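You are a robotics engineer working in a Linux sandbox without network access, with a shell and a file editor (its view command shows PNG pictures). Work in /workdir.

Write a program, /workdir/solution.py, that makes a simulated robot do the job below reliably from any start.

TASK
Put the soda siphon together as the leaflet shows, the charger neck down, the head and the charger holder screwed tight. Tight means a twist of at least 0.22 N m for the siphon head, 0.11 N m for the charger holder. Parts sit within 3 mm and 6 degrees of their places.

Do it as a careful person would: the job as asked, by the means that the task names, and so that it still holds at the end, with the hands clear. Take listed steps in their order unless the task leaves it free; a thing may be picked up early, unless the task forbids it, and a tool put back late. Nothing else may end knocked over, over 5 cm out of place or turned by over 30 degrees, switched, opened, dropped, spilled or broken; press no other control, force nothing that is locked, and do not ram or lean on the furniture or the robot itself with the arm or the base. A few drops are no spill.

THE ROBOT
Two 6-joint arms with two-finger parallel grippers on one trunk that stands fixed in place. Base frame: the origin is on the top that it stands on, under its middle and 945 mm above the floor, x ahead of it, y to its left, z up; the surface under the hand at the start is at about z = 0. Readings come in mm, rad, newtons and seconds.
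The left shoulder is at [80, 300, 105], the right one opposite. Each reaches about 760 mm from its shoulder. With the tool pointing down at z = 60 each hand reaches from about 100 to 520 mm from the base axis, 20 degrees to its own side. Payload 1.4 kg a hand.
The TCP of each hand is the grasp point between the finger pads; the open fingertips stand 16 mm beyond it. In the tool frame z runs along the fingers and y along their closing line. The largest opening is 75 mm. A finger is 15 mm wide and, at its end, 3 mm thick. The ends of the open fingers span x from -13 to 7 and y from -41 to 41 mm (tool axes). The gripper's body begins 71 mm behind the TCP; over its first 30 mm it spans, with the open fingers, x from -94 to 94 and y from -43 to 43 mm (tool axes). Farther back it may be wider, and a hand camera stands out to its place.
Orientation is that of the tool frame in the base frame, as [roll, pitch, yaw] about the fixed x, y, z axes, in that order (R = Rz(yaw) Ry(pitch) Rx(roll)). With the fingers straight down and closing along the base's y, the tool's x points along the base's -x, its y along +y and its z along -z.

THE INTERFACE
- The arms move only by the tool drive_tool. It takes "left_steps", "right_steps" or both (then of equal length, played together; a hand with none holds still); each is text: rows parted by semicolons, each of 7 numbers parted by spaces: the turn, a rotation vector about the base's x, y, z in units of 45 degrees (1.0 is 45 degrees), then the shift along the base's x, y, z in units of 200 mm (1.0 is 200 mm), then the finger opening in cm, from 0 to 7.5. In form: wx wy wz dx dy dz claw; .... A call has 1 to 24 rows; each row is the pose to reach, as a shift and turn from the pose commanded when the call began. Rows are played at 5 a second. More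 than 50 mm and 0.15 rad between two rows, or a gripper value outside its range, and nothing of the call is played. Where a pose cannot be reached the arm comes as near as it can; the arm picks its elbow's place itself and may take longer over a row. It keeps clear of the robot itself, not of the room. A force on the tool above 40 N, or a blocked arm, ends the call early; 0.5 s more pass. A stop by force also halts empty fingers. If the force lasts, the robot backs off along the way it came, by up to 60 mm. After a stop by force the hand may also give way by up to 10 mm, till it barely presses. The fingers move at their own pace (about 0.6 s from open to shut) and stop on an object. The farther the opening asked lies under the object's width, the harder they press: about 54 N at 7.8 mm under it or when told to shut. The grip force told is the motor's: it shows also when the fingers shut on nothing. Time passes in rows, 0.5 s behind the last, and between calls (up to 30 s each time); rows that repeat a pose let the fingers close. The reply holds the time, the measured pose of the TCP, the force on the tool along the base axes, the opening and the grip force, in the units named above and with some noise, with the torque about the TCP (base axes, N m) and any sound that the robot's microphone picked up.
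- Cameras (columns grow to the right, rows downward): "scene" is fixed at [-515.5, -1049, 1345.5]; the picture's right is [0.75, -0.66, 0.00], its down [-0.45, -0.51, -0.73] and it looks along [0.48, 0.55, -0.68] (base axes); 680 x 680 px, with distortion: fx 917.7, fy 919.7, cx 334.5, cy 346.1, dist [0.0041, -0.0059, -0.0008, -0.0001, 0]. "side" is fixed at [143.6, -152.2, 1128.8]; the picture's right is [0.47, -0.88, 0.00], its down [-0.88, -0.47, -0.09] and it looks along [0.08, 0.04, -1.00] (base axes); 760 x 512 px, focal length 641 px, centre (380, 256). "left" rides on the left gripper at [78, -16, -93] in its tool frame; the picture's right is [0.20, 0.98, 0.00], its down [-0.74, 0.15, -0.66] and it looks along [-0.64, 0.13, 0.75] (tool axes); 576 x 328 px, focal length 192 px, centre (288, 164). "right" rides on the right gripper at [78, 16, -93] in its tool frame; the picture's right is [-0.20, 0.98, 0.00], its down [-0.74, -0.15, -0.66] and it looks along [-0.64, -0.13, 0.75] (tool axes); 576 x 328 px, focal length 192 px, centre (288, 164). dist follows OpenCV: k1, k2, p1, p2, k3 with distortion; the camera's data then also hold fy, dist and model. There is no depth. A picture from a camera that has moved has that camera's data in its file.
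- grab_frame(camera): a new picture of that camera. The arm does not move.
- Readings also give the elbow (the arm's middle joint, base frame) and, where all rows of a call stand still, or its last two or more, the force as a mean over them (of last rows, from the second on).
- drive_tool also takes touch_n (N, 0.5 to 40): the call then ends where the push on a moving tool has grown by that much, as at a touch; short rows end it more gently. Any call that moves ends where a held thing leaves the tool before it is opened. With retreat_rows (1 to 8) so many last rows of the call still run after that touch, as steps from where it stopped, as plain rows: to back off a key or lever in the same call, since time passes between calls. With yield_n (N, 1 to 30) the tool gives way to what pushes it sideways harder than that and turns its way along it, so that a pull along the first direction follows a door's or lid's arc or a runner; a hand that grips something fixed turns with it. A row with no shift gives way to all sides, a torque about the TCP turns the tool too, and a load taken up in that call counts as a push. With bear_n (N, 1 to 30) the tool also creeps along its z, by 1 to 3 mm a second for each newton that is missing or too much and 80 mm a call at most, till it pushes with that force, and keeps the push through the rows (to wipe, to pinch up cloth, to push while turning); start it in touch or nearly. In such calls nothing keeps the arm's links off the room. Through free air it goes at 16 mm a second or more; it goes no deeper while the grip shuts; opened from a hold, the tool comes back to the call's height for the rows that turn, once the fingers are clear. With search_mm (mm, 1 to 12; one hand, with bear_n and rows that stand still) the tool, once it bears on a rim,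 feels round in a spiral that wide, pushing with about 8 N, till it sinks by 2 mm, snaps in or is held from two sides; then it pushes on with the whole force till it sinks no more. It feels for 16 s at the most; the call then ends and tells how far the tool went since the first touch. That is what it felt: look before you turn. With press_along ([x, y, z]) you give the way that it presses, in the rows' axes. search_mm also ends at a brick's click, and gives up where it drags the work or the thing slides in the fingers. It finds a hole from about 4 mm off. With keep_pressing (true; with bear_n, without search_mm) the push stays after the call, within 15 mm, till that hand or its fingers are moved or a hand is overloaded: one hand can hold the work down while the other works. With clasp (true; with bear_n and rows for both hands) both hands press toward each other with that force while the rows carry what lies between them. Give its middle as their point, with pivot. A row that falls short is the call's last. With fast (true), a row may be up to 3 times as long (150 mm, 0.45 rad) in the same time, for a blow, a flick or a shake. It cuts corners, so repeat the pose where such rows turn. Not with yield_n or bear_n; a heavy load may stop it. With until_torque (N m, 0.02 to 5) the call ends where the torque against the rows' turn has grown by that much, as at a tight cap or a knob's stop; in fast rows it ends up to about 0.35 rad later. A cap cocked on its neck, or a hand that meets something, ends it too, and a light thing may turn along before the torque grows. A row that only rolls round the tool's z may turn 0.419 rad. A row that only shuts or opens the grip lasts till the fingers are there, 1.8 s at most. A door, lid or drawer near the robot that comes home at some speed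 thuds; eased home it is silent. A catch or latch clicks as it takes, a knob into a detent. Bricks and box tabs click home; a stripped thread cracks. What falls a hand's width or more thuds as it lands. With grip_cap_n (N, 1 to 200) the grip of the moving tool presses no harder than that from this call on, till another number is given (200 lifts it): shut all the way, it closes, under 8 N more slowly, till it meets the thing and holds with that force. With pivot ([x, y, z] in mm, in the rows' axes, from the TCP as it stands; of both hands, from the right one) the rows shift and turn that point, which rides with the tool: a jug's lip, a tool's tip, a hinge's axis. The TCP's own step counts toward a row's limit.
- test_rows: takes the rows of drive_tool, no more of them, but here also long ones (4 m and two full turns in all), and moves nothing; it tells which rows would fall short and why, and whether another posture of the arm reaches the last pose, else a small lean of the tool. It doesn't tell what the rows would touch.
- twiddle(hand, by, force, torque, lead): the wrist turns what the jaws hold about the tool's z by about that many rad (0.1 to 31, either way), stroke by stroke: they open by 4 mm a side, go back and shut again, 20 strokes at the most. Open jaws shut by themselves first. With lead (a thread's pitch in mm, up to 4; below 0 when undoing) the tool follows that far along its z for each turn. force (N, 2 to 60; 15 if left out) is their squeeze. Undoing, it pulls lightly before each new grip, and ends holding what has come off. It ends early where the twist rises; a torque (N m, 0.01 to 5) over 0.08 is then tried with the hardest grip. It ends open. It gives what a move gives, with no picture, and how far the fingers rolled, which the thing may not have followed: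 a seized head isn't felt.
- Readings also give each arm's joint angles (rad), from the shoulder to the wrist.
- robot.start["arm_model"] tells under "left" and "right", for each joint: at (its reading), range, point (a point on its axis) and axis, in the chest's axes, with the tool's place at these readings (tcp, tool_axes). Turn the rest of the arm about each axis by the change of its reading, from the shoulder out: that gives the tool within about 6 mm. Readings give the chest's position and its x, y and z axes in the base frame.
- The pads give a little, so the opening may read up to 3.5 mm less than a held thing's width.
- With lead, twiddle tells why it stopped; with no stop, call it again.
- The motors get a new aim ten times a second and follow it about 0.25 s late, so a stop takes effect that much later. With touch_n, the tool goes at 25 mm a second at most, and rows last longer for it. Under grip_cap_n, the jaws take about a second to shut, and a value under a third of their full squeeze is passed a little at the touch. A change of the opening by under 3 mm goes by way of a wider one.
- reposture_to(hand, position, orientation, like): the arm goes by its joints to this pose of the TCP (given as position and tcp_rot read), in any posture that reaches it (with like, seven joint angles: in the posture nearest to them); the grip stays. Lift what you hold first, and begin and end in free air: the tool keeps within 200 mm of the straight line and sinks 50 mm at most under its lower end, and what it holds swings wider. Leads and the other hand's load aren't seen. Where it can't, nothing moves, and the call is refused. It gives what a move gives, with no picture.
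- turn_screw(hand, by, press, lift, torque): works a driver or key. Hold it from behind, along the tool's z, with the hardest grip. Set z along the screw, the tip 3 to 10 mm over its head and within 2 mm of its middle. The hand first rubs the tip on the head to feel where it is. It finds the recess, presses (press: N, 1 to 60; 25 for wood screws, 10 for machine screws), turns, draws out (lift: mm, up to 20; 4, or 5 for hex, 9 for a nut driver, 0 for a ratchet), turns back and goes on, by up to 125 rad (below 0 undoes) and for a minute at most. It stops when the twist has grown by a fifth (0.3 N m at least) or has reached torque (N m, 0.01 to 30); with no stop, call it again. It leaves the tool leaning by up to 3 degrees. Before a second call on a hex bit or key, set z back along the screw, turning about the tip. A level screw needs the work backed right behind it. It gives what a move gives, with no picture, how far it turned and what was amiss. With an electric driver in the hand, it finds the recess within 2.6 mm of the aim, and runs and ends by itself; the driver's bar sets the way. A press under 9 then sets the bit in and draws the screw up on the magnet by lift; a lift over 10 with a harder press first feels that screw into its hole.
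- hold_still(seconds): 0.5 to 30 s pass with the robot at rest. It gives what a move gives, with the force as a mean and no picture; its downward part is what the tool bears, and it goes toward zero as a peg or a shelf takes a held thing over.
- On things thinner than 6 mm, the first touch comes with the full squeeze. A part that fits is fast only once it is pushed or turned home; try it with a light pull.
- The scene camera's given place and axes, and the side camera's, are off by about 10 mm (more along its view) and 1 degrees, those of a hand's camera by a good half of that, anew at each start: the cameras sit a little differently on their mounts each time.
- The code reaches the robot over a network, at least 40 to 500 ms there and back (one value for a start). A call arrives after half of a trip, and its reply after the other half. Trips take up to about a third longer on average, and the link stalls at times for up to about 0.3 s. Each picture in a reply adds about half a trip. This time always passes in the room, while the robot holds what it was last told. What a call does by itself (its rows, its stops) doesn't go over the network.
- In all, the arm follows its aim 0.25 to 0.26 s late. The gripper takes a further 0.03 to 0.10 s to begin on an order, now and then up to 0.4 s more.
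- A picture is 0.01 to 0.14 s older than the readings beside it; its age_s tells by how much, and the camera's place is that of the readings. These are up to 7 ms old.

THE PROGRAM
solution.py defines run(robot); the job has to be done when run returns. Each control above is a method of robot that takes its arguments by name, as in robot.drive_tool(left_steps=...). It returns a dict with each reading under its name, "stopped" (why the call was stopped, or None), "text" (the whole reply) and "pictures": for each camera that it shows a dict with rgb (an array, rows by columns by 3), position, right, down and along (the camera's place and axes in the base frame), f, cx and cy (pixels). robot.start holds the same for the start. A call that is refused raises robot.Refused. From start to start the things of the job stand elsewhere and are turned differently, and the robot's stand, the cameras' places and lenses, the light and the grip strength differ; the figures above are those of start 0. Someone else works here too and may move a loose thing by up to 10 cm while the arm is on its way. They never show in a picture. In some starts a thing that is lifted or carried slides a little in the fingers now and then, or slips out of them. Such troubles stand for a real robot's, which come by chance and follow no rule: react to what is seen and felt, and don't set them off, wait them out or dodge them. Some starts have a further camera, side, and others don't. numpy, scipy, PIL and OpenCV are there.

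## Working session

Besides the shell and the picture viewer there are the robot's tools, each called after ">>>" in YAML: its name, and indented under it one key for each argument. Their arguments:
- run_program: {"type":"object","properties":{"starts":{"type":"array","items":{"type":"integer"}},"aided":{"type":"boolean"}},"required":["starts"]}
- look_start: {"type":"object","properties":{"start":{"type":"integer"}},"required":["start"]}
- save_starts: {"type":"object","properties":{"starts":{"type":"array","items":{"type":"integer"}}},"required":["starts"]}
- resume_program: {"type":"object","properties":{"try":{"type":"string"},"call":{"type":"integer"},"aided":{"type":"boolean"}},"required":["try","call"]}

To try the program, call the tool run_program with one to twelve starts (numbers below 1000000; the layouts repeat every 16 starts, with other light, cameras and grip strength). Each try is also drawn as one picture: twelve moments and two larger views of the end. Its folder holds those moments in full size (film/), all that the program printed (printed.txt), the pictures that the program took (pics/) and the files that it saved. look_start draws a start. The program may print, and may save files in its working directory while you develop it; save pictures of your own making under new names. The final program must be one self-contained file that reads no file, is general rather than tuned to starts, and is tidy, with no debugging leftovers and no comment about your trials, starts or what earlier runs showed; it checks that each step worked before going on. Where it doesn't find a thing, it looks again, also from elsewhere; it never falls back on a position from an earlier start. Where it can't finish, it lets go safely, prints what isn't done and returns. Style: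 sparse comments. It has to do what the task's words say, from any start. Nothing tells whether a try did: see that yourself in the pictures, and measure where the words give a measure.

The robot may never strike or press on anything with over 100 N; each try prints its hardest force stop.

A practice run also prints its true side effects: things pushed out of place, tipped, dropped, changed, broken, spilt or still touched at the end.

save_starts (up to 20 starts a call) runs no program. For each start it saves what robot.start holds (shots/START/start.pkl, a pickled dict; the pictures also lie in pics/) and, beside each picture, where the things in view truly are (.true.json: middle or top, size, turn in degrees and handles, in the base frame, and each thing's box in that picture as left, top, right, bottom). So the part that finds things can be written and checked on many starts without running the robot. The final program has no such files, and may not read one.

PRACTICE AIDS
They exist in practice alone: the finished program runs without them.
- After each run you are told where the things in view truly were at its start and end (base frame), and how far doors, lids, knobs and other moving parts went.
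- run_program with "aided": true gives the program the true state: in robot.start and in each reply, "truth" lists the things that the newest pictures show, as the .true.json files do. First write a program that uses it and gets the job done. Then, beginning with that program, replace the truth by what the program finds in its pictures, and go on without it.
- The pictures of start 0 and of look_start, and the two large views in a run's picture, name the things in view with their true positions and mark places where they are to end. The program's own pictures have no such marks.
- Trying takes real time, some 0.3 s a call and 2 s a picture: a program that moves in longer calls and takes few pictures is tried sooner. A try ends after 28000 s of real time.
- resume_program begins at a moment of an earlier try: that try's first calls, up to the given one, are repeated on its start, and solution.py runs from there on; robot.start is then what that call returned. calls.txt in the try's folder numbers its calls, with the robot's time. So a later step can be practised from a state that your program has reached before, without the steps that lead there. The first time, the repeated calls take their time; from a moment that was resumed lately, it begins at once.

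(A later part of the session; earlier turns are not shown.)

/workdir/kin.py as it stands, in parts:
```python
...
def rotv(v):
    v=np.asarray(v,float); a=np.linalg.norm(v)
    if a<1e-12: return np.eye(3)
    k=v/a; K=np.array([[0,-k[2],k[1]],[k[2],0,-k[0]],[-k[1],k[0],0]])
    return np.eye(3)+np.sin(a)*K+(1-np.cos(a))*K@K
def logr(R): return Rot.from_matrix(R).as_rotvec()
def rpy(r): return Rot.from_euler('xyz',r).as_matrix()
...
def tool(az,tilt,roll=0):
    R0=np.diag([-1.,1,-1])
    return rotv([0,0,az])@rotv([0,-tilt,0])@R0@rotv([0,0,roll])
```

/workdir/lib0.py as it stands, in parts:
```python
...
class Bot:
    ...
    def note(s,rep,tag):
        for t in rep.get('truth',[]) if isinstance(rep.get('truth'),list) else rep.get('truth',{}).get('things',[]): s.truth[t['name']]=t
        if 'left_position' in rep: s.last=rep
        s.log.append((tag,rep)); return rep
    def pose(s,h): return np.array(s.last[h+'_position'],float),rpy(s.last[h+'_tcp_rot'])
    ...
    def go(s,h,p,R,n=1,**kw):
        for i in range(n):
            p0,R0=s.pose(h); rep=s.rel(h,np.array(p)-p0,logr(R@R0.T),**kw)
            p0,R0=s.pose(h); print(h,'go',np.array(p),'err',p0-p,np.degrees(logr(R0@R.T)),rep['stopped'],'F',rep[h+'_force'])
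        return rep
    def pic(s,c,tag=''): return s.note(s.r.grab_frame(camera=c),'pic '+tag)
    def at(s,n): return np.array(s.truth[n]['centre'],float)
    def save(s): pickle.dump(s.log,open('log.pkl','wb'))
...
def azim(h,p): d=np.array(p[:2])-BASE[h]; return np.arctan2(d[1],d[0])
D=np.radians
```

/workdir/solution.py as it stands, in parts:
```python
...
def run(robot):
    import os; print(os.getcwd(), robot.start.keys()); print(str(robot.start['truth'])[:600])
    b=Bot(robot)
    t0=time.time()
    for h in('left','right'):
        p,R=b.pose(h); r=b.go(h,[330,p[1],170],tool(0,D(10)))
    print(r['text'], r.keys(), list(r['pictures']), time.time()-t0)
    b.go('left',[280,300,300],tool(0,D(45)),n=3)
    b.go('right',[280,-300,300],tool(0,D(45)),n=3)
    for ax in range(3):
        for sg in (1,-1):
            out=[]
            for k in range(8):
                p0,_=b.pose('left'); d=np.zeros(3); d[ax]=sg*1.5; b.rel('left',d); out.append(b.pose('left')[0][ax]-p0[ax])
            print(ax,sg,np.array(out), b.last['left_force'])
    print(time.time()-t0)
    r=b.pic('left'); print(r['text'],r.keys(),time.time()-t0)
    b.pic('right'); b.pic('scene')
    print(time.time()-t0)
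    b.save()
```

```bash
cd /workdir; cat > e2.py <<'E'
def run(robot):
    b=Bot(robot)
    for h in('left','right'):
        p,R=b.pose(h); r=b.go(h,[330,p[1],170],tool(0,D(10)))
    home={'left':([280,300,300],tool(0,D(45))),'right':([280,-300,300],tool(0,D(45)))}
    for h in home: b.go(h,*home[h])
    def view(h,name,z,tilt,back,daz=0,roll=0):
        p=b.at(name); p[2]=z; R=tool(azim(h,p)+D(daz),D(tilt),D(roll))
        b.go(h,p-back*R[:,2],R); b.pic(h,f'{name} {z} {tilt} {back} {daz}')
    view('left','siphon bottle',250,50,0)
    view('left','siphon bottle',220,30,0)
    view('left','siphon bottle',200,45,20)
    b.go('left',*home['left'])
    view('left','riser tube',210,45,30)
    view('left','riser tube',165,50,40)
    b.go('left',*home['left'])
    view('left','measuring sleeve',200,20,0)
    view('left','measuring sleeve',100,20,0)
    view('left','measuring sleeve',50,30,40)
    view('left','measuring sleeve',50,40,10)
    view('left','measuring sleeve',200,20,0)
    b.go('left',*home['left'])
    view('right','siphon bottle',260,45,0)
    view('right','siphon bottle',200,45,20)
    view('right','siphon bottle',150,50,70)
    view('right','siphon bottle',150,30,120)
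    view('right','siphon head',200,20,0)
    view('right','siphon head',110,10,0)
    view('right','siphon head',100,30,0,-40)
    view('right','siphon head',40,45,60,-40)
    view('right','siphon head',200,20,0)
    view('right','charger holder',160,20,0)
    view('right','charger holder',50,45,40)
    view('right','charger holder',50,45,0)
    view('right','charger holder',200,45,0)
    b.go('right',*home['right'])
    b.pic('scene'); b.pic('side')
    b.save()
E
cat kin.py lib0.py e2.py > solution.py
cat > sheet.py <<'E'
import sys,pickle,cv2,numpy as np
def sheet(ims,out,cols=3,scale=1):
    H=max(i.shape[0] for i in ims);W=max(i.shape[1] for i in ims)
    ims=[cv2.copyMakeBorder(i,0,H-i.shape[0],0,W-i.shape[1],0) for i in ims]
    while len(ims)%cols: ims.append(np.zeros_like(ims[0]))
    S=np.vstack([np.hstack(ims[i:i+cols]) for i in range(0,len(ims),cols)])
    if scale!=1: S=cv2.resize(S,None,fx=scale,fy=scale,interpolation=cv2.INTER_CUBIC if scale>1 else cv2.INTER_AREA)
    cv2.imwrite(out,S)
def pics(run):
    out=[]
    for t,r in pickle.load(open(run+'/log.pkl','rb')):
        if t.startswith('pic'):
            for c,p in r['pictures'].items(): out.append((t,c,p))
    return out
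def show(p,c,label='',gamma=.7):
    im=p['rgb'][:,:,::-1]
    if c in('left','right'): im=im[::-1,::-1]
    im=(255*(im/255.)**gamma).astype(np.uint8).copy()
    cv2.putText(im,label,(4,14),0,.45,(0,255,255),1); return im
if __name__=='__main__':
    P=pics(sys.argv[1]); idx=eval(sys.argv[2]) if len(sys.argv)>2 else range(len(P))
    sheet([show(P[i][2],P[i][1],f'{i} {P[i][1]} {P[i][0][4:]}') for i in idx],'v/a.png',int(sys.argv[3]) if len(sys.argv)>3 else 3)
E
```

```text
(no output)
```

>>> run_program:
  starts: [9]
  aided: true

```text
start 9: the program ran to its end; ended at 50 s after 56 calls; force stops 0; side effects: none; picture: runs/004_start9/film.png
truly, at the start (base frame, mm): siphon bottle middle [317.0, 21.0, 90.0], turned 40.0 degrees; measuring sleeve middle [143.0, 109.0, 30.0], turned -176.0 degrees; riser tube middle [339.0, 183.0, 91.0], turned -119.0 degrees; gas charger middle [314.0, 140.0, 68.0], turned -119.0 degrees; siphon head middle [132.0, -58.0, 32.0], turned 104.0 degrees; charger holder middle [349.0, -144.0, 33.0], turned 3.0 degrees; parts block middle [339.0, 183.0, 26.0], turned -119.0 degrees; leaflet middle [541.0, -218.0, 133.0], turned -89.0 degrees; round tray middle [270.0, -650.0, 12.0], turned -90.0 degrees; napkin caddy middle [725.0, 415.0, -59.0], turned -90.0 degrees
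truly, at the end (base frame, mm): siphon bottle middle [317.0, 21.0, 90.0], turned 40.0 degrees; measuring sleeve middle [143.0, 109.0, 30.0], turned -176.0 degrees; riser tube middle [339.0, 183.0, 91.0], turned -119.0 degrees; gas charger middle [314.0, 140.0, 68.0], turned -119.0 degrees; siphon head middle [132.0, -58.0, 32.0], turned 104.0 degrees; charger holder middle [349.0, -144.0, 33.0], turned 3.0 degrees; parts block middle [339.0, 183.0, 26.0], turned -119.0 degrees; leaflet middle [541.0, -218.0, 133.0], turned -89.0 degrees
 -0.5] [ 0.34 -0.22  0.91] None F [-0.9, 1.0, -2.6]
left go [317.  21. 220.] err [ 1.8 -2.2  2.5] [-0.47 -0.19 -0.34] None F [-1.8, 2.1, -1.8]
left go [307.42  31.4  214.14] err [-0.02 -2.6  -0.34] [-0.09  0.39 -0.47] None F [1.4, -0.6, 1.8]
left go [280 300 300] err [-0.3  0.7 -1.4] [-0.02 -0.38  0.3 ] None F [-0.5, -1.6, -0.7]
left go [319.44 191.2  231.21] err [-2.04  1.8   3.39] [ 0.24 -0.01  0.2 ] None F [-0.4, 1.3, -1.6]
left go [310.74 194.85 190.71] err [ 2.06 -1.65 -0.81] [ 0.11  0.62 -0.13] None F [0.5, 0.7, 1.2]
left go [280 300 300] err [-0.4 -1.1 -2.1] [-0.06 -0.49 -0.16] None F [0.0, -0.7, -1.3]
left go [143. 109. 200.] err [0.9 3.  2.6] [-0.18 -0.29  0.6 ] None F [0.0, 0.1, 0.8]
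left go [143. 109. 100.] err [-0.4 -2.2 -0.2] [ 0.34 -0.06 -0.54] None F [0.9, -1.1, 1.2]
left go [135.03 127.34  84.64] err [ 1.67 -5.64  2.76] [ 3.08  1.63 -0.54] None F [0.8, -2.0, 1.6]
left go [140.44 114.9   57.66] err [-4.04  7.   29.44] [12.22  5.54 -0.67] None F [-0.1, -0.6, 0.0]
left go [143. 109. 200.] err [-0.3 -0.6 -1.5] [-0.61 -0.17 -0.13] None F [-0.5, 1.1, -1.1]
left go [280 300 300] err [-2.1  0.9  0.1] [0.23 0.71 0.32] None F [0.1, -0.9, 0.1]
right go [317.  21. 260.] err [ 1.3 -3.4  1.6] [ 0.12 -0.18 -0.99] None F [-0.6, -2.0, -1.6]
right go [308.16   9.96 214.14] err [ 1.74  2.64 -0.34] [ 0.03 -0.11  0.22] None F [1.5, 0.1, 1.0]
right go [283.49 -20.86 195.  ] err [-0.79 -0.14  0.6 ] [-0.22  0.34  0.21] None F [1.4, 2.0, 0.8]
right go [279.5  -25.84 253.92] err [-0.8  -0.36 -0.02] [ 0.73 -0.23  0.44] None F [-1.5, -2.0, -1.6]
right go [132. -58. 200.] err [0.9 2.8 1.5] [ 0.08 -0.11  0.02] None F [0.6, -1.3, -0.8]
right go [132. -58. 110.] err [-1.  -2.2  2. ] [ 0.05 -0.11  0.04] None F [-1.4, -2.0, -0.6]
right go [132. -58. 100.] err [-0.9 -0.2 -2.7] [-0.26  0.42  0.36] None F [1.2, 1.9, 0.9]
right go [ 96.59 -81.37  82.43] err [ 0.91  1.27 -0.13] [-0.13  0.08 -0.29] None F [0.9, 0.4, 0.0]
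right go [132. -58. 200.] err [-0.9 -1.5 -1.2] [ 0.27 -0.28 -0.42] None F [-2.2, -2.4, -2.6]
right go [ 349. -144.  160.] err [-1.8  1.7  1.7] [0.28 0.22 0.97] None F [-2.3, -0.5, -1.5]
right go [ 324.11 -157.44   78.28] err [ 2.29  1.14 -0.38] [ 0.1   0.47 -0.35] None F [1.5, 0.5, 0.5]
right go [ 349. -144.   50.] err [-0.7  0.2  2.5] [ 0.4  -0.61 -0.19] None F [0.6, 0.1, 1.3]
right go [ 349. -144.  200.] err [-0.3 -0.8 -4. ] [-0.03  0.01 -0.1 ] None F [-1.3, -0.9, -2.0]
right go [ 280 -300  300] err [ 1.4 -0.8  0.4] [-0.35  0.54  0.03] None F [-0.9, 0.0, -1.6]
```

```bash
cd /workdir; python3 sheet.py runs/004_start9 "[0,1,2,3,4,6,7,8,11,12,15,16,17,20,21]"
```

```text
(no output)
```

View /workdir/v/a.png

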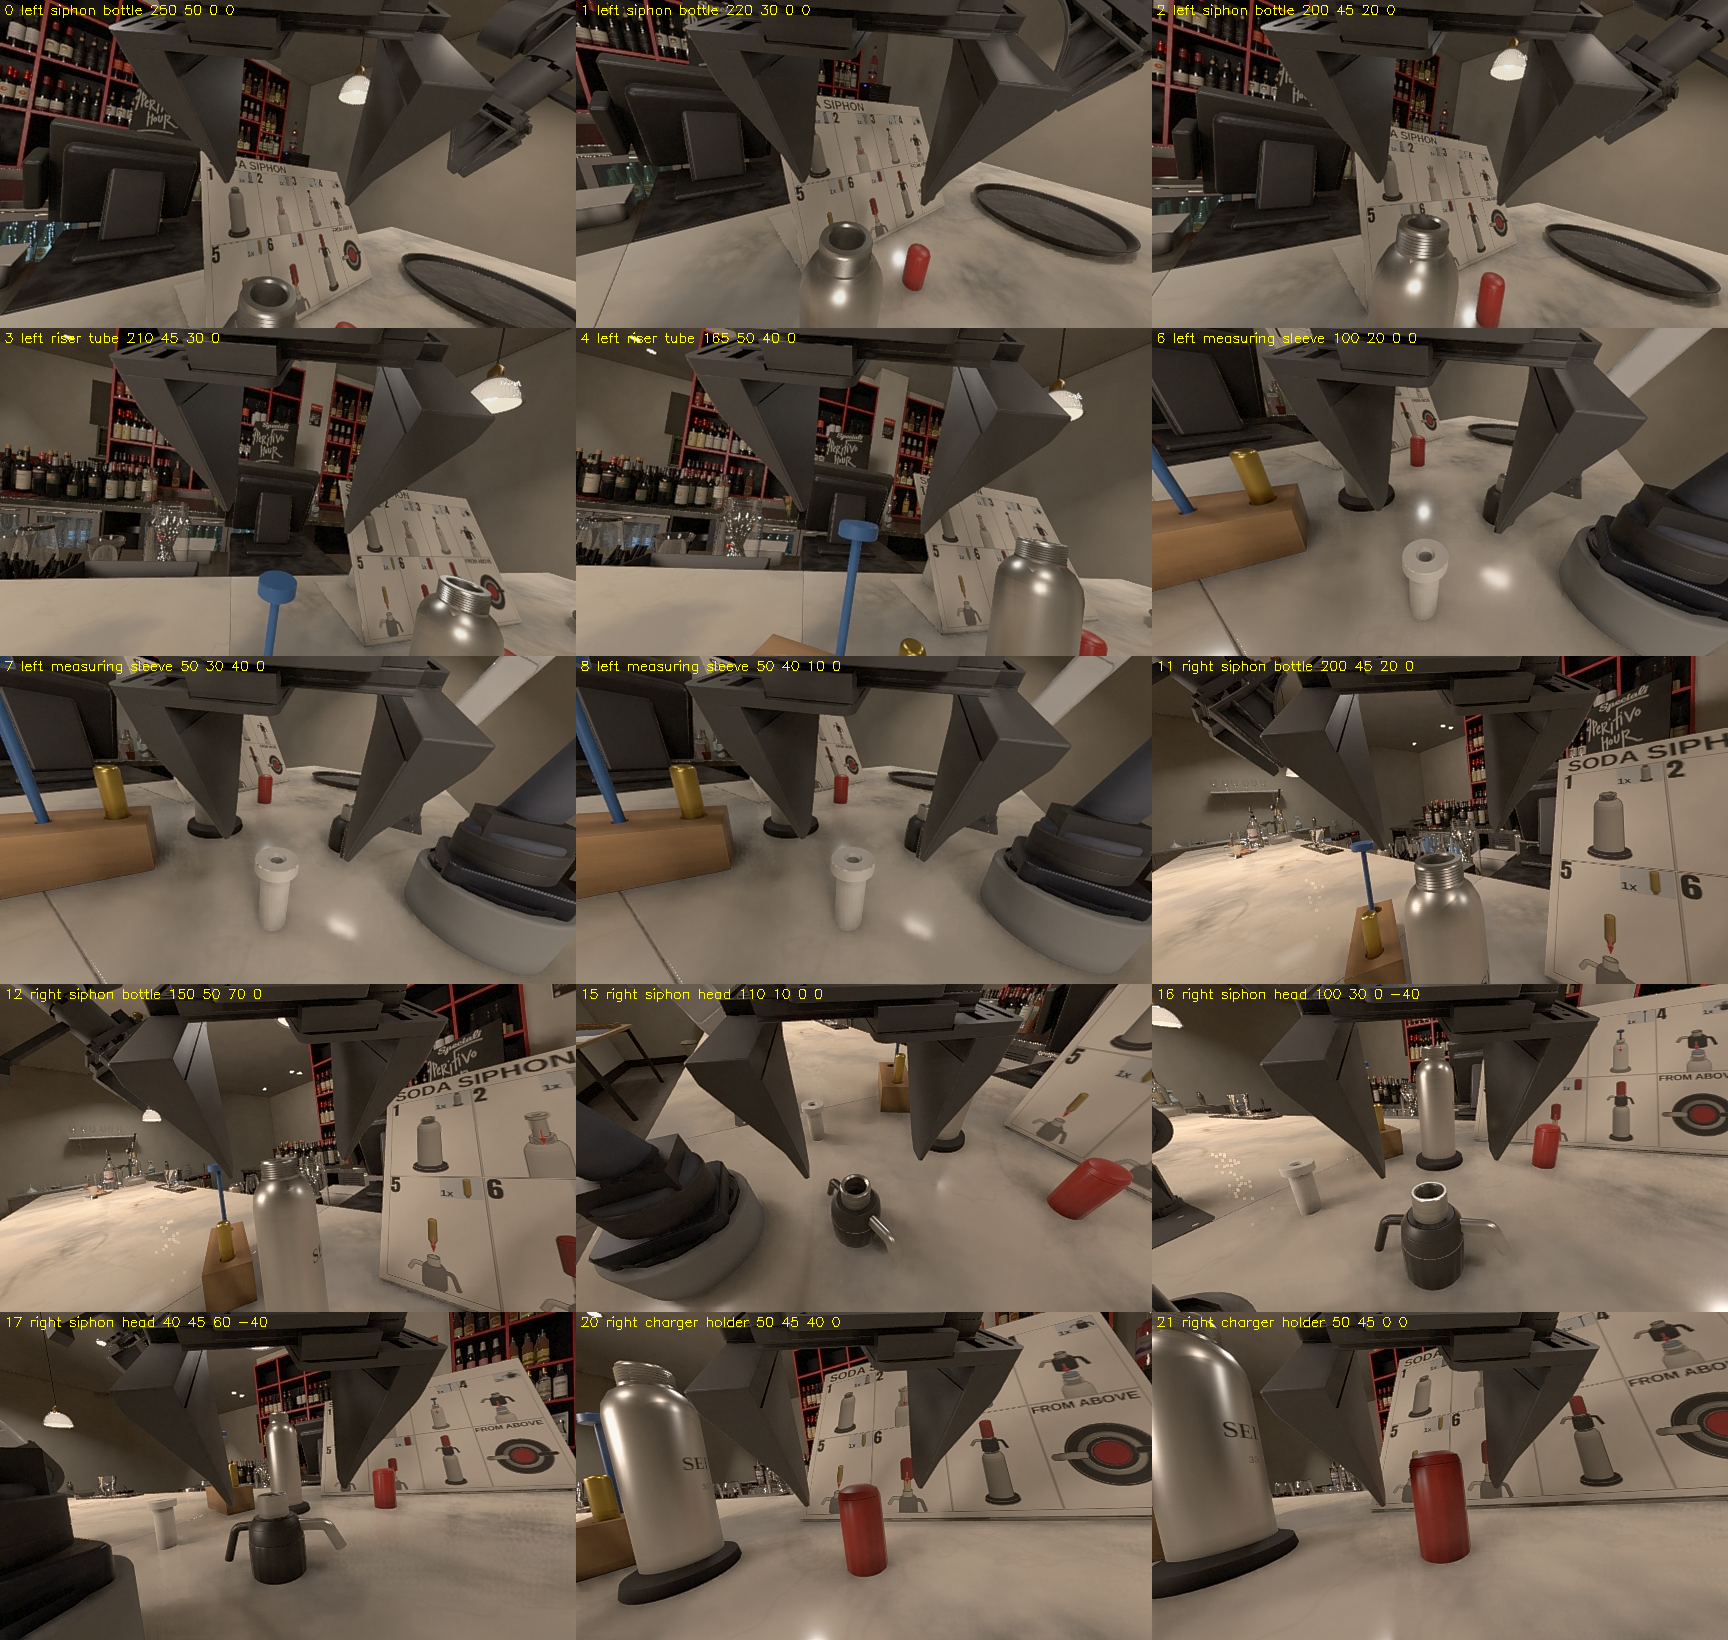

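```bash
cd /workdir; cat > t2.py <<'E'
from sheet import *
P=pics('runs/004_start9')
obj={'bottle':((317,21),180),'sleeve':((143,109),59),'riser':((339,183),176),'charger':((314,140),101),'head':((132,-58),64),'holder':((349,-144),65)}
def proj(p,X):
    d=np.array(X)-p['position']; z=d@p['along']
    return np.array([p['cx']+p['f']*(d@p['right'])/z,p['cy']+p['f']*(d@p['down'])/z])
ims=[]
for i,n,zc,half in [(1,'bottle',165,45),(4,'bottle',165,45),(11,'bottle',165,45),(20,'bottle',20,75),(4,'riser',160,35),(7,'sleeve',30,50),(7,'charger',70,45),(16,'head',35,75),(17,'head',35,70),(15,'head',40,45),(21,'holder',33,65),(20,'holder',33,55)]:
    t,c,p=P[i]; xy,h=obj[n]; u=proj(p,[*xy,zc]); k=420/(2*half)
    M=np.array([[-k,0,210+k*u[0]],[0,-k,210+k*u[1]]])
    im=cv2.warpAffine(p['rgb'][:,:,::-1].copy(),M,(420,420),flags=cv2.INTER_CUBIC)
    im=(255*(im/255.)**.65).astype(np.uint8)
    for z in (0,h):
        q=M@np.r_[proj(p,[*xy,z]),1]; cv2.circle(im,tuple(int(x) for x in q),3,(0,255,0),-1)
    cv2.putText(im,f'{i} {n}',(4,14),0,.5,(0,255,255),1); ims.append(im)
sheet(ims,'v/a.png',4)
E
python3 t2.py
```

```text
(no output)
```

View /workdir/v/a.png

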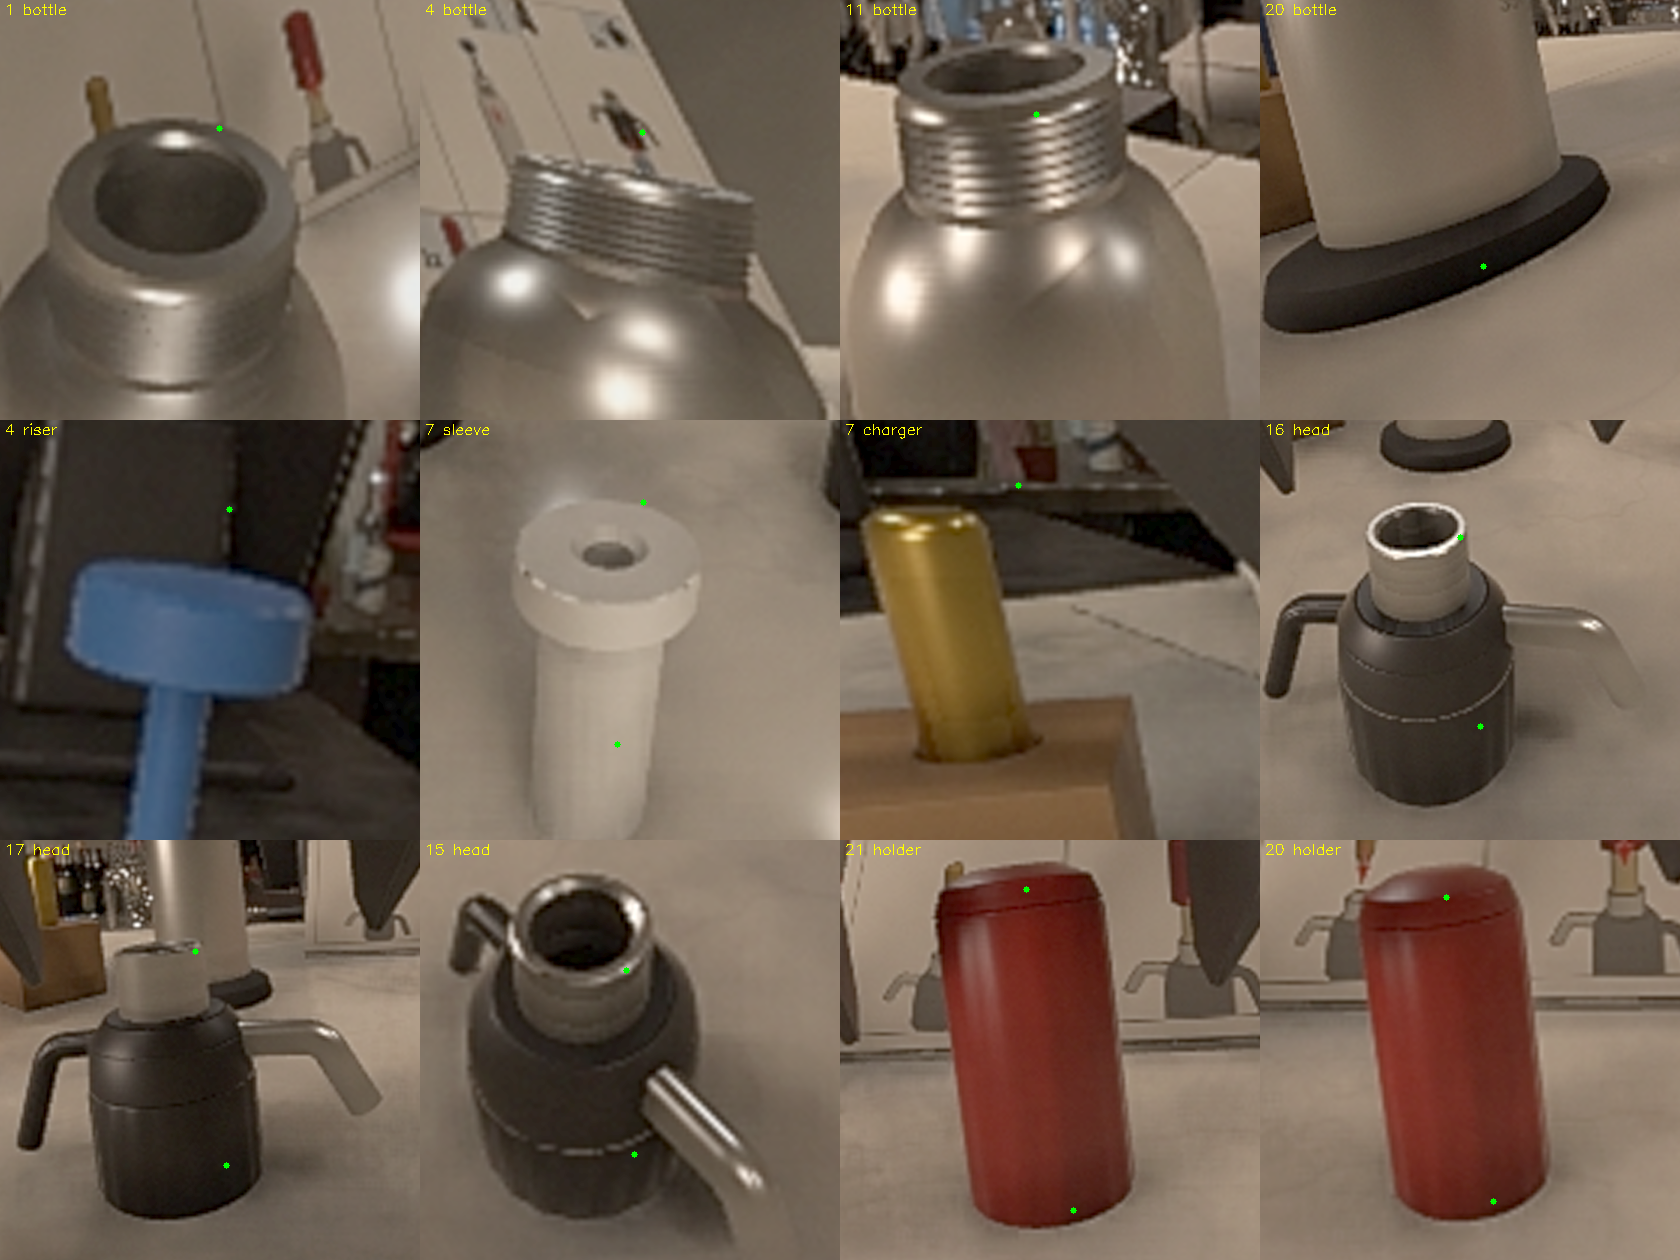

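```bash
cd /workdir; cat > vis0.py <<'E'
import cv2, numpy as np
from kin import *
class Shape:
    def __init__(s,prof,creases=(),holes=()):
        s.prof=np.array(prof,float); s.creases=list(creases); s.holes=list(holes)
        s.h=s.prof[:,1].max(); s.r=s.prof[:,0].max()
    def contour(s,c,step):
        """c: camera in the part's frame. returns points, tangents"""
        rho=np.hypot(c[0],c[1]); ph=np.arctan2(c[1],c[0]); h=c[2]
        P=np.vstack([[0,s.prof[0,1]],s.prof,[0,s.prof[-1,1]]]); d=np.diff(P,axis=0); L=np.hypot(*d.T); nr,nz=d[:,1]/L,-d[:,0]/L
        X=[];T=[];K=[]
        for k in range(len(d)):
            if nr[k]<1e-3: continue
            cs=(P[k,0]-nz[k]*(h-P[k,1])/nr[k])/rho
            if abs(cs)>=1: continue
            n=max(1,int(round(L[k]/step))); t=(np.arange(n)+.5)/n; rz=P[k]+t[:,None]*d[k]
            for sg in(1,-1):
                a=ph+sg*np.arccos(cs); e=np.array([np.cos(a),np.sin(a)])
                X.append(np.c_[rz[:,:1]*e,rz[:,1]]); T.append(np.tile(np.r_[d[k,0]*e,d[k,1]]/L[k],(n,1))); K.append(np.full(n,k-.5))
        def ring(r,z):
            n=max(8,int(2*np.pi*r/step)); a=(np.arange(n)+.5)*2*np.pi/n
            return a,np.c_[r*np.cos(a+ph),r*np.sin(a+ph),np.full(n,z)],np.c_[-np.sin(a+ph),np.cos(a+ph),np.zeros(n)]
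        for k in range(1,len(P)-1):
            r,z=P[k]; a,x,t=ring(r,z)
            f=[nr[j]*(rho*np.cos(a)-r)+nz[j]*(h-z)>0 for j in(k-1,k)]
            convex=d[k-1,0]*d[k,1]-d[k-1,1]*d[k,0]>0
            m=(f[0]^f[1])&convex
            if k-1 in s.creases: m|=f[0]&f[1]
            X.append(x[m]);T.append(t[m]);K.append(np.full(m.sum(),k-1))
        for i,r in enumerate(s.holes):
            if h>s.h+.15*rho:
                a,x,t=ring(r,s.h); X.append(x);T.append(t);K.append(np.full(len(x),100+i))
        X=np.vstack(X);T=np.vstack(T);K=np.concatenate(K)
        v=c-X; v/=np.linalg.norm(v,axis=1)[:,None]
        Q=X[:,None]+v[:,None]*np.geomspace(1.5,2.5*s.r+20,14)[None,:,None]
        R=np.interp(Q[...,2],s.prof[:,1]+1e-6*np.arange(len(s.prof)),s.prof[:,0],left=-1,right=-1)
        ok=~(np.hypot(Q[...,0],Q[...,1])<R-.3).any(1)
        return X[ok],T[ok],K[ok]
SH={
'bottle':Shape([(42,0),(42,8),(40,10),(30,10),(30,140),(29,149),(26,156),(22,162),(18,165),(18,180)],[1,3],[12.5]),
'sleeve':Shape([(10.5,0),(10.5,51),(16,51),(16,59)],[2,3],[4.5]),
'riser':Shape([(4,0),(4,161),(14.5,161),(14.5,170)],[]),
'charger':Shape([(4,0),(4,8),(9,16),(9,61),(7,64.5)]),
'head':Shape([(23.5,0),(23.5,27),(22,27.5),(22,40),(20,45),(17,48),(13,48),(13,64)],[6],[10]),
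'holder':Shape([(17,0),(17,58),(15,63),(10,65)]),
}
class View:
    def __init__(s,p):
        s.rgb=p['rgb']; s.C=np.array(p['position'],float); s.R=Rot.from_matrix(np.array([p['right'],p['down'],p['along']])).as_matrix()
        s.f=np.array([p['f'],p.get('fy',p['f'])]); s.c=np.array([p['cx'],p['cy']])-.5
        s.L=cv2.GaussianBlur(np.log(s.rgb.astype(np.float32)+12),(0,0),.7)
        s.H,s.W=s.L.shape[:2]
    def pix(s,Xc): return Xc[...,:2]/np.maximum(Xc[...,2:],1)*s.f+s.c
    def samp(s,im,uv):
        uv=uv.astype(np.float32); sh=uv.shape[:-1]; uv=uv.reshape(sh[0],-1,2)
        return cv2.remap(im,uv[...,0],uv[...,1],cv2.INTER_LINEAR,borderMode=cv2.BORDER_REPLICATE).reshape(sh+im.shape[2:])
def outline(v,sh,R,t,px=3):
    """R,t: part -> camera"""
    dist=np.linalg.norm(t+R[:,2]*sh.h/2)
    X,T,K=sh.contour(-R.T@t,px*dist/v.f[0]); Xc=X@R.T+t; uv=v.pix(Xc); d=v.pix(Xc+.1*T@R.T)-uv
    d/=np.linalg.norm(d,axis=1)[:,None]+1e-12
    ok=(Xc[:,2]>20)&(uv[:,0]>1)&(uv[:,0]<v.W-2)&(uv[:,1]>1)&(uv[:,1]<v.H-2)
    return X[ok],Xc[ok],uv[ok],np.c_[-d[:,1],d[:,0]][ok],K[ok]
def edges(v,uv,n,w):
    o=np.arange(-w-1,w+1.01,.5); t=np.c_[n[:,1],-n[:,0]]
    I=sum(v.samp(v.L,(uv+k*t)[:,None]+o[None,:,None]*n[:,None]) for k in(-1,0,1))/3
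    g=np.linalg.norm(I[:,2:]-I[:,:-2],axis=2); o=o[1:-1]
    pk=(g[:,1:-1]>=g[:,:-2])&(g[:,1:-1]>g[:,2:])
    sc=np.where(pk,g[:,1:-1]/(g[:,1:-1]+.06)*np.exp(-.5*(o[1:-1]/(.7*w))**2),0); i=sc.argmax(1)+1; r=np.arange(len(i))
    a,b,c=g[r,i-1],g[r,i],g[r,i+1]
    off=o[i]+.25*np.clip((a-c)/np.minimum(a-2*b+c,-1e-9),-1,1)
    return off,np.where(sc.max(1)>0,b**2/(b**2+.04**2),0)
def fitcam(v,objs,Rc,C,ws=(8,6,4,3,2,2,1.5,1.5),prior=(20,.08)):
    """objs: list of (shape,pos). camera world->cam Rc, centre C"""
    x=np.zeros(6)
    for w in ws:
        A=[];b=[];W=[]
        for sh,pos,*zr in objs:
            X,Xc,uv,n,K=outline(v,sh,Rc,Rc@(pos-C))
            if zr: m=X[:,2]>zr[0]; Xc,uv,n=Xc[m],uv[m],n[m]
            if len(uv)<3: continue
            off,wt=edges(v,uv,n,w)
            g=np.c_[n*v.f/Xc[:,2:],-(n*v.f*Xc[:,:2]).sum(1)/Xc[:,2]**2]
            A.append(np.c_[g,np.cross(Xc,g)]);b.append(off);W.append(wt)
        A=np.vstack(A);b=np.concatenate(b);W=np.concatenate(W); d=np.zeros(6); P=np.diag([prior[0]**-2]*3+[prior[1]**-2]*3)*4
        for _ in range(6):
            r=b-A@d; ww=W/(1+(r/(.25*w))**2)**2
            H=A.T@(A*ww[:,None])+P; d=np.linalg.solve(H,A.T@(ww*b)-P@x)
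        x+=d; dR=rotv(d[3:]); Rc=dR@Rc; C=C-Rc.T@d[:3]
    return Rc,C,H,(W*(np.abs(r)<.7)).sum()/len(W),len(W)
def score(v,uv,n,du):
    if not hasattr(v,'gx'):
        B=cv2.GaussianBlur(v.L,(0,0),.8); v.gx=cv2.Sobel(B,-1,1,0,ksize=3)/8; v.gy=cv2.Sobel(B,-1,0,1,ksize=3)/8
    U=uv[None]+du[:,None]; gx=v.samp(v.gx,U);gy=v.samp(v.gy,U)
    a=np.linalg.norm(gx*n[:,:1]+gy*n[:,1:],axis=2); b=np.linalg.norm(gx*n[:,1:]-gy*n[:,:1],axis=2)
    return ((a-b)/(a+b+.03)).mean(1)
def draw(v,objs,Rc,C,k=1,im=None):
    if im is None: im=cv2.resize((255*(v.rgb[:,:,::-1]/255.)**.7).astype(np.uint8),None,fx=k,fy=k,interpolation=cv2.INTER_CUBIC)
    for sh,pos,*zr in objs:
        for u in outline(v,sh,Rc,Rc@(pos-C))[2]: cv2.circle(im,tuple(np.round((u+.5)*k-.5).astype(int)),0 if k<3 else 1,(0,255,0),-1)
    return im
E
cat > t3.py <<'E'
from vis0 import *
from sheet import sheet
import pickle,sys
np.set_printoptions(precision=2,suppress=True,linewidth=160)
NM={'siphon bottle':'bottle','measuring sleeve':'sleeve','riser tube':'riser','gas charger':'charger','siphon head':'head','charger holder':'holder'}
def load(run):
    L=pickle.load(open(run+'/log.pkl','rb')); out=[]; T={}
    for t,r in L:
        for th in r.get('truth',[]):
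            if th['name'] in NM: T[NM[th['name']]]=np.r_[th['centre'][:2],th['foot_top_z'][0]]
        if 'left_position' in r: last=r
        if t.startswith('pic'):
            for c,p in r['pictures'].items():
                if c in('left','right'): out.append(dict(tag=t,h=c,v=View(p),q=np.array(last[c+'_joint angles'])[J],p=np.array(last[c+'_position']),R=rpy(last[c+'_tcp_rot']),T=dict(T),rep=last))
    return out,L[0][1]
def coarse(v,objs):
    O=[outline(v,sh,v.R,v.R@(pos-v.C),4) for sh,pos,*z in objs]
    Xc=np.vstack([o[1] for o in O]); n=np.vstack([o[3] for o in O]); best=(-1,)
    g=np.arange(-20,21,1.5); du=np.stack(np.meshgrid(g,g),-1).reshape(-1,2)
    Rc,C=v.R,v.C; w=np.zeros(3); t=np.zeros(3)
    for it in range(3):
      for i,vals in ((5,np.radians(np.arange(-5,5.1,1))),(0,np.arange(-15,16,5)),(1,np.arange(-15,16,5)),(2,np.arange(-15,16,5))):
        x0=best[1].copy() if len(best)>1 else np.zeros(6)
        for a in vals:
            x=x0.copy(); x[i]=a; Y=Xc@rotv(x[3:]).T+x[:3]
            if it or i!=5:
                gg=np.arange(-6,6.1,1.5); d2=np.stack(np.meshgrid(gg,gg),-1).reshape(-1,2)
            else: d2=du
            s=score(v,v.pix(Y),n,d2); j=s.argmax(); x[3]-=d2[j,1]/v.f[0]*.8; x[4]+=d2[j,0]/v.f[0]*.8
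            if s[j]>best[0]: best=(s[j],x)
    x=best[1]; Rc=rotv(x[3:])@v.R
    return Rc,v.C-Rc.T@x[:3]
if __name__=='__main__':
    D,st=load(sys.argv[1]); ims=[]
    for i,d in enumerate(D):
        v=d['v']; objs=[(SH[n],p)+(({'riser':46,'charger':16}[n],) if n in('riser','charger') else ()) for n,p in d['T'].items()]
        Rc,C=coarse(v,objs); Rc,C,H,q,n=fitcam(v,objs,Rc,C,ws=(5,4,3,3,2,2,1.5,1.5))
        print(i,d['tag'],'dC',C-v.C,'rot(tool)',np.degrees(d['R'].T@logr(Rc.T@v.R)),round(q,2),n)
        ims.append(draw(v,objs,Rc,C)[::-1,::-1]); d['fit']=(Rc,C,H,q,n)
    sheet([ims[i] for i in [1,2,4,7,11,12,15,16,17,20,21,13]],'v/a.png')
    pickle.dump([d['fit'] for d in D],open(sys.argv[1]+'/fit.pkl','wb'))
E
time python3 t3.py runs/004_start9
```

```text
0 pic siphon bottle 250 50 0 0 dC [ 1.84 -2.31 -0.98] rot(tool) [ 0.03 -5.03  3.65] 0.41 58
1 pic siphon bottle 220 30 0 0 dC [-1.42 -4.35  6.69] rot(tool) [-0.17 -1.03  1.51] 0.68 142
2 pic siphon bottle 200 45 20 0 dC [-0.22 -4.09  7.57] rot(tool) [-0.04 -0.98  1.52] 0.67 138
3 pic riser tube 210 45 30 0 dC [ 1.22 -2.84  1.91] rot(tool) [-0.6  -2.68  1.56] 0.51 130
4 pic riser tube 165 50 40 0 dC [ 2.75 -3.64  6.22] rot(tool) [-0.18 -1.56  0.75] 0.57 186
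5 pic measuring sleeve 200 20 0 0 dC [-4.6  -9.1  -0.74] rot(tool) [-1.07 -1.88  2.22] 0.44 415
6 pic measuring sleeve 100 20 0 0 dC [  4.21 -10.21  -0.85] rot(tool) [ 0.72 -0.75  1.29] 0.46 480
7 pic measuring sleeve 50 30 40 0 dC [ 1.08 -4.66  4.7 ] rot(tool) [ 0.64 -0.69  1.14] 0.35 493
8 pic measuring sleeve 50 40 10 0 dC [  3.53 -10.32   0.17] rot(tool) [ 0.86 -0.9   1.44] 0.45 495
9 pic measuring sleeve 200 20 0 0 dC [  4.95 -11.76   2.21] rot(tool) [ 1.2  -0.37  1.29] 0.52 422
10 pic siphon bottle 260 45 0 0 dC [-12.08  -2.89   6.11] rot(tool) [3.79 2.53 0.36] 0.59 145
11 pic siphon bottle 200 45 20 0 dC [-7.86 -5.98 -6.2 ] rot(tool) [ 2.64 -0.21 -0.23] 0.64 211
12 pic siphon bottle 150 50 70 0 dC [-7.6  -2.47  0.88] rot(tool) [2.72 2.12 0.08] 0.72 197
13 pic siphon bottle 150 30 120 0 dC [-11.67  -8.75  -2.82] rot(tool) [ 2.54 -0.56 -0.07] 0.73 218
14 pic siphon head 200 20 0 0 dC [ 4.84 -5.22 -1.12] rot(tool) [ 1.16  1.49 -0.44] 0.54 433
15 pic siphon head 110 10 0 0 dC [1.07 2.73 3.66] rot(tool) [ 2.71  4.49 -0.74] 0.45 502
16 pic siphon head 100 30 0 -40 dC [ 1.93 -8.84 -5.18] rot(tool) [ 2.07 -0.46 -1.61] 0.5 511
17 pic siphon head 40 45 60 -40 dC [ 5.37 -9.89 -5.38] rot(tool) [ 1.26 -0.76 -1.82] 0.52 434
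18 pic siphon head 200 20 0 0 dC [ 3.34 -6.55 -1.81] rot(tool) [ 1.29  1.26 -0.74] 0.56 426
19 pic charger holder 160 20 0 0 dC [0.42 7.05 5.52] rot(tool) [ 2.95  3.2  -0.12] 0.47 359
20 pic charger holder 50 45 40 0 dC [-2.97  0.63  1.72] rot(tool) [1.66 2.58 0.37] 0.43 372
21 pic charger holder 50 45 0 0 dC [-3.34  0.75  2.64] rot(tool) [1.9  3.23 0.96] 0.46 276
22 pic charger holder 200 45 0 0 dC [-5.95  3.07 -1.92] rot(tool) [2.91 1.46 1.04] 0.48 141
real	0m34.475s
user	0m30.292s
sys	0m3.570s
```

View /workdir/v/a.png

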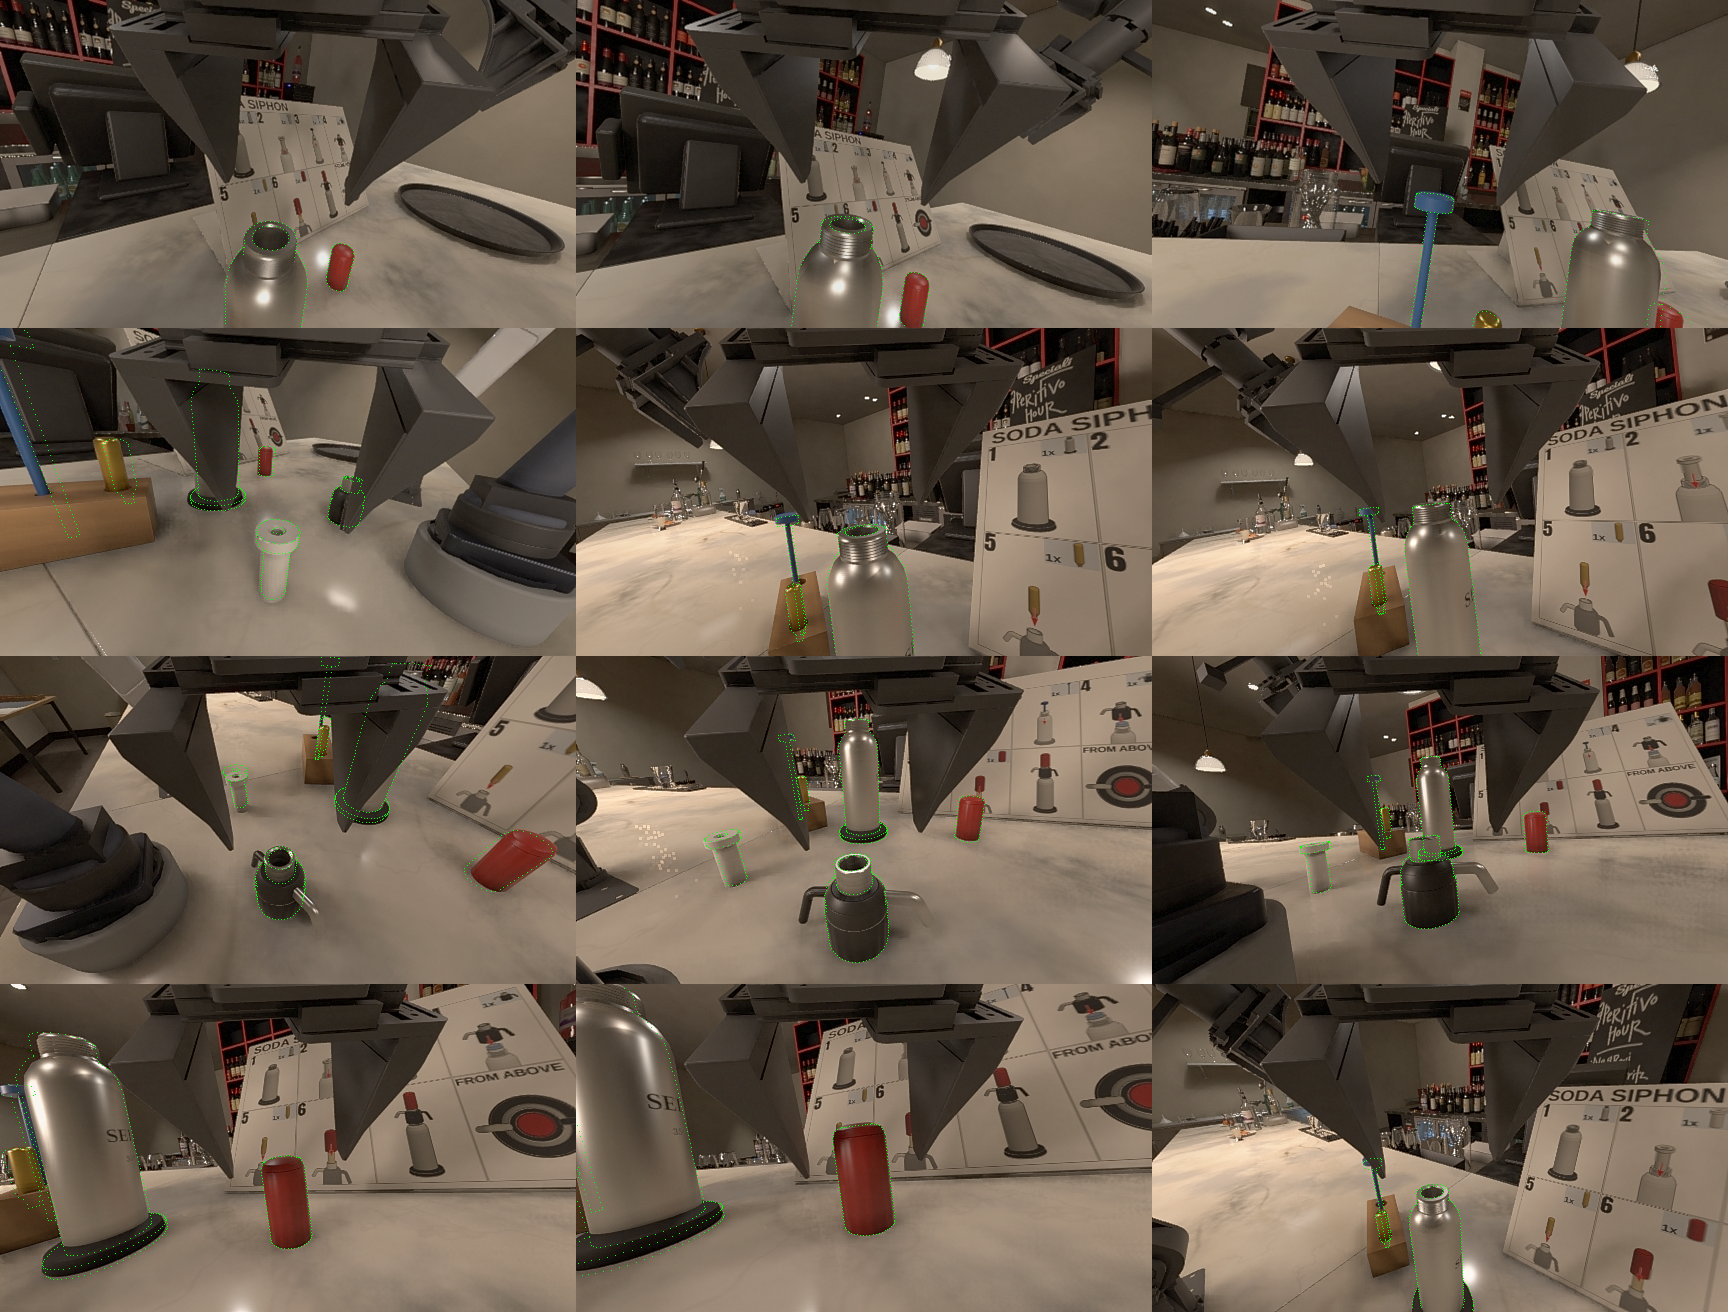

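```bash
cd /workdir; cat > t4.py <<'E'
from t3 import *
from scipy.optimize import least_squares
D,st=load('runs/004_start9')
vis={7:['sleeve','riser','charger','holder','bottle'],6:['sleeve','riser','charger','holder','bottle'],16:['sleeve','head','bottle','holder'],15:['sleeve','head','holder','bottle'],20:['bottle','holder','charger'],17:['sleeve','head','bottle','holder'],14:['sleeve','head','holder','bottle'],19:['holder','bottle','charger']}
ims=[]
for i,names in vis.items():
    d=D[i];v=d['v'];XX=[];UU=[]
    for nme in names:
        X,Xc,uv,n,K=outline(v,SH[nme],v.R,v.R@(d['T'][nme]-v.C),2)
        m=X[:,2]>{'riser':46,'charger':16}.get(nme,-1)
        if nme=='bottle' and i in(6,7,15): m=X[:,2]<11
        if m.sum()<5: continue
        g=np.arange(-30,31,1.); du=np.stack(np.meshgrid(g,g),-1).reshape(-1,2); best=(-1,)
        c=uv[m].mean(0)
        for k in(.9,.95,1,1.05,1.1,1.15):
          for a in (-.06,-.03,0,.03,.06):
            s=score(v,(uv[m]-c)@(k*rotv([0,0,a])[:2,:2])+c,n[m],du); j=s.argmax()
            if s[j]>best[0]: best=(s[j],k,a,du[j])
        print(i,nme,c,np.round(best[:3],2),best[3])
E
python3 t4.py
```

```text
7 sleeve [291.66 114.72] [0.51 1.05 0.03] [  8. -12.]
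7 riser [528.1  249.34] [0.51 0.9  0.03] [ 30. -17.]
7 charger [444.27 202.78] [0.67 1.05 0.03] [21. -5.]
7 holder [303.12 198.39] [ 0.74  0.95 -0.03] [ 7. -5.]
7 bottle [349.97 160.75] [ 0.49  1.05 -0.03] [10. -6.]
6 sleeve [294.52  94.09] [0.56 1.05 0.03] [  8. -14.]
6 riser [542.21 218.36] [0.39 0.9  0.03] [ 27. -20.]
6 charger [455.31 191.58] [0.64 1.05 0.03] [22. -5.]
6 holder [302.8  208.93] [0.75 0.95 0.  ] [ 7. -5.]
6 bottle [350.4  161.19] [ 0.52  1.05 -0.03] [ 9. -6.]
16 sleeve [412.52 126.73] [ 0.39  1.05 -0.03] [14.  5.]
16 head [278.69  83.69] [ 0.6   1.   -0.03] [17.  4.]
16 bottle [283.87 181.47] [ 0.51  0.95 -0.03] [6. 0.]
16 holder [174.51 169.86] [ 0.79  0.95 -0.03] [ 7. -5.]
15 sleeve [331.8  189.02] [0.45 1.   0.  ] [5. 7.]
15 head [284.79  95.42] [ 0.54  0.95 -0.03] [11. 11.]
15 holder [ 52.63 121.28] [0.79 0.9  0.03] [17. -1.]
15 bottle [208.14 168.08] [ 0.4   1.   -0.03] [7. 4.]
20 bottle [473.15 115.72] [0.55 1.   0.  ] [ 7. 13.]
20 holder [283.43 103.2 ] [ 0.79  0.95 -0.03] [5. 8.]
20 charger [541.97 133.76] [0.65 1.   0.  ] [ 4. 12.]
17 sleeve [400.15 120.16] [ 0.42  1.05 -0.06] [12.  3.]
17 head [285.68 111.33] [ 0.5   1.   -0.03] [14.  1.]
17 bottle [284.96 159.3 ] [ 0.36  0.95 -0.06] [ 5. -1.]
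17 holder [186.52 155.38] [ 0.73  0.95 -0.03] [ 5. -6.]
14 sleeve [319.98 121.74] [0.45 1.   0.03] [7. 6.]
14 head [276.79  27.78] [ 0.61  0.95 -0.03] [12. 11.]
14 holder [70.27 50.41] [0.76 0.9  0.  ] [19.  3.]
14 bottle [203.75 142.64] [ 0.48  0.95 -0.03] [8. 3.]
19 holder [274.83  44.24] [ 0.78  0.95 -0.03] [6. 6.]
19 bottle [451.79  88.06] [ 0.54  1.   -0.03] [ 7. 11.]
19 charger [524.36 109.52] [ 0.47  0.9  -0.03] [ 2. 14.]
```

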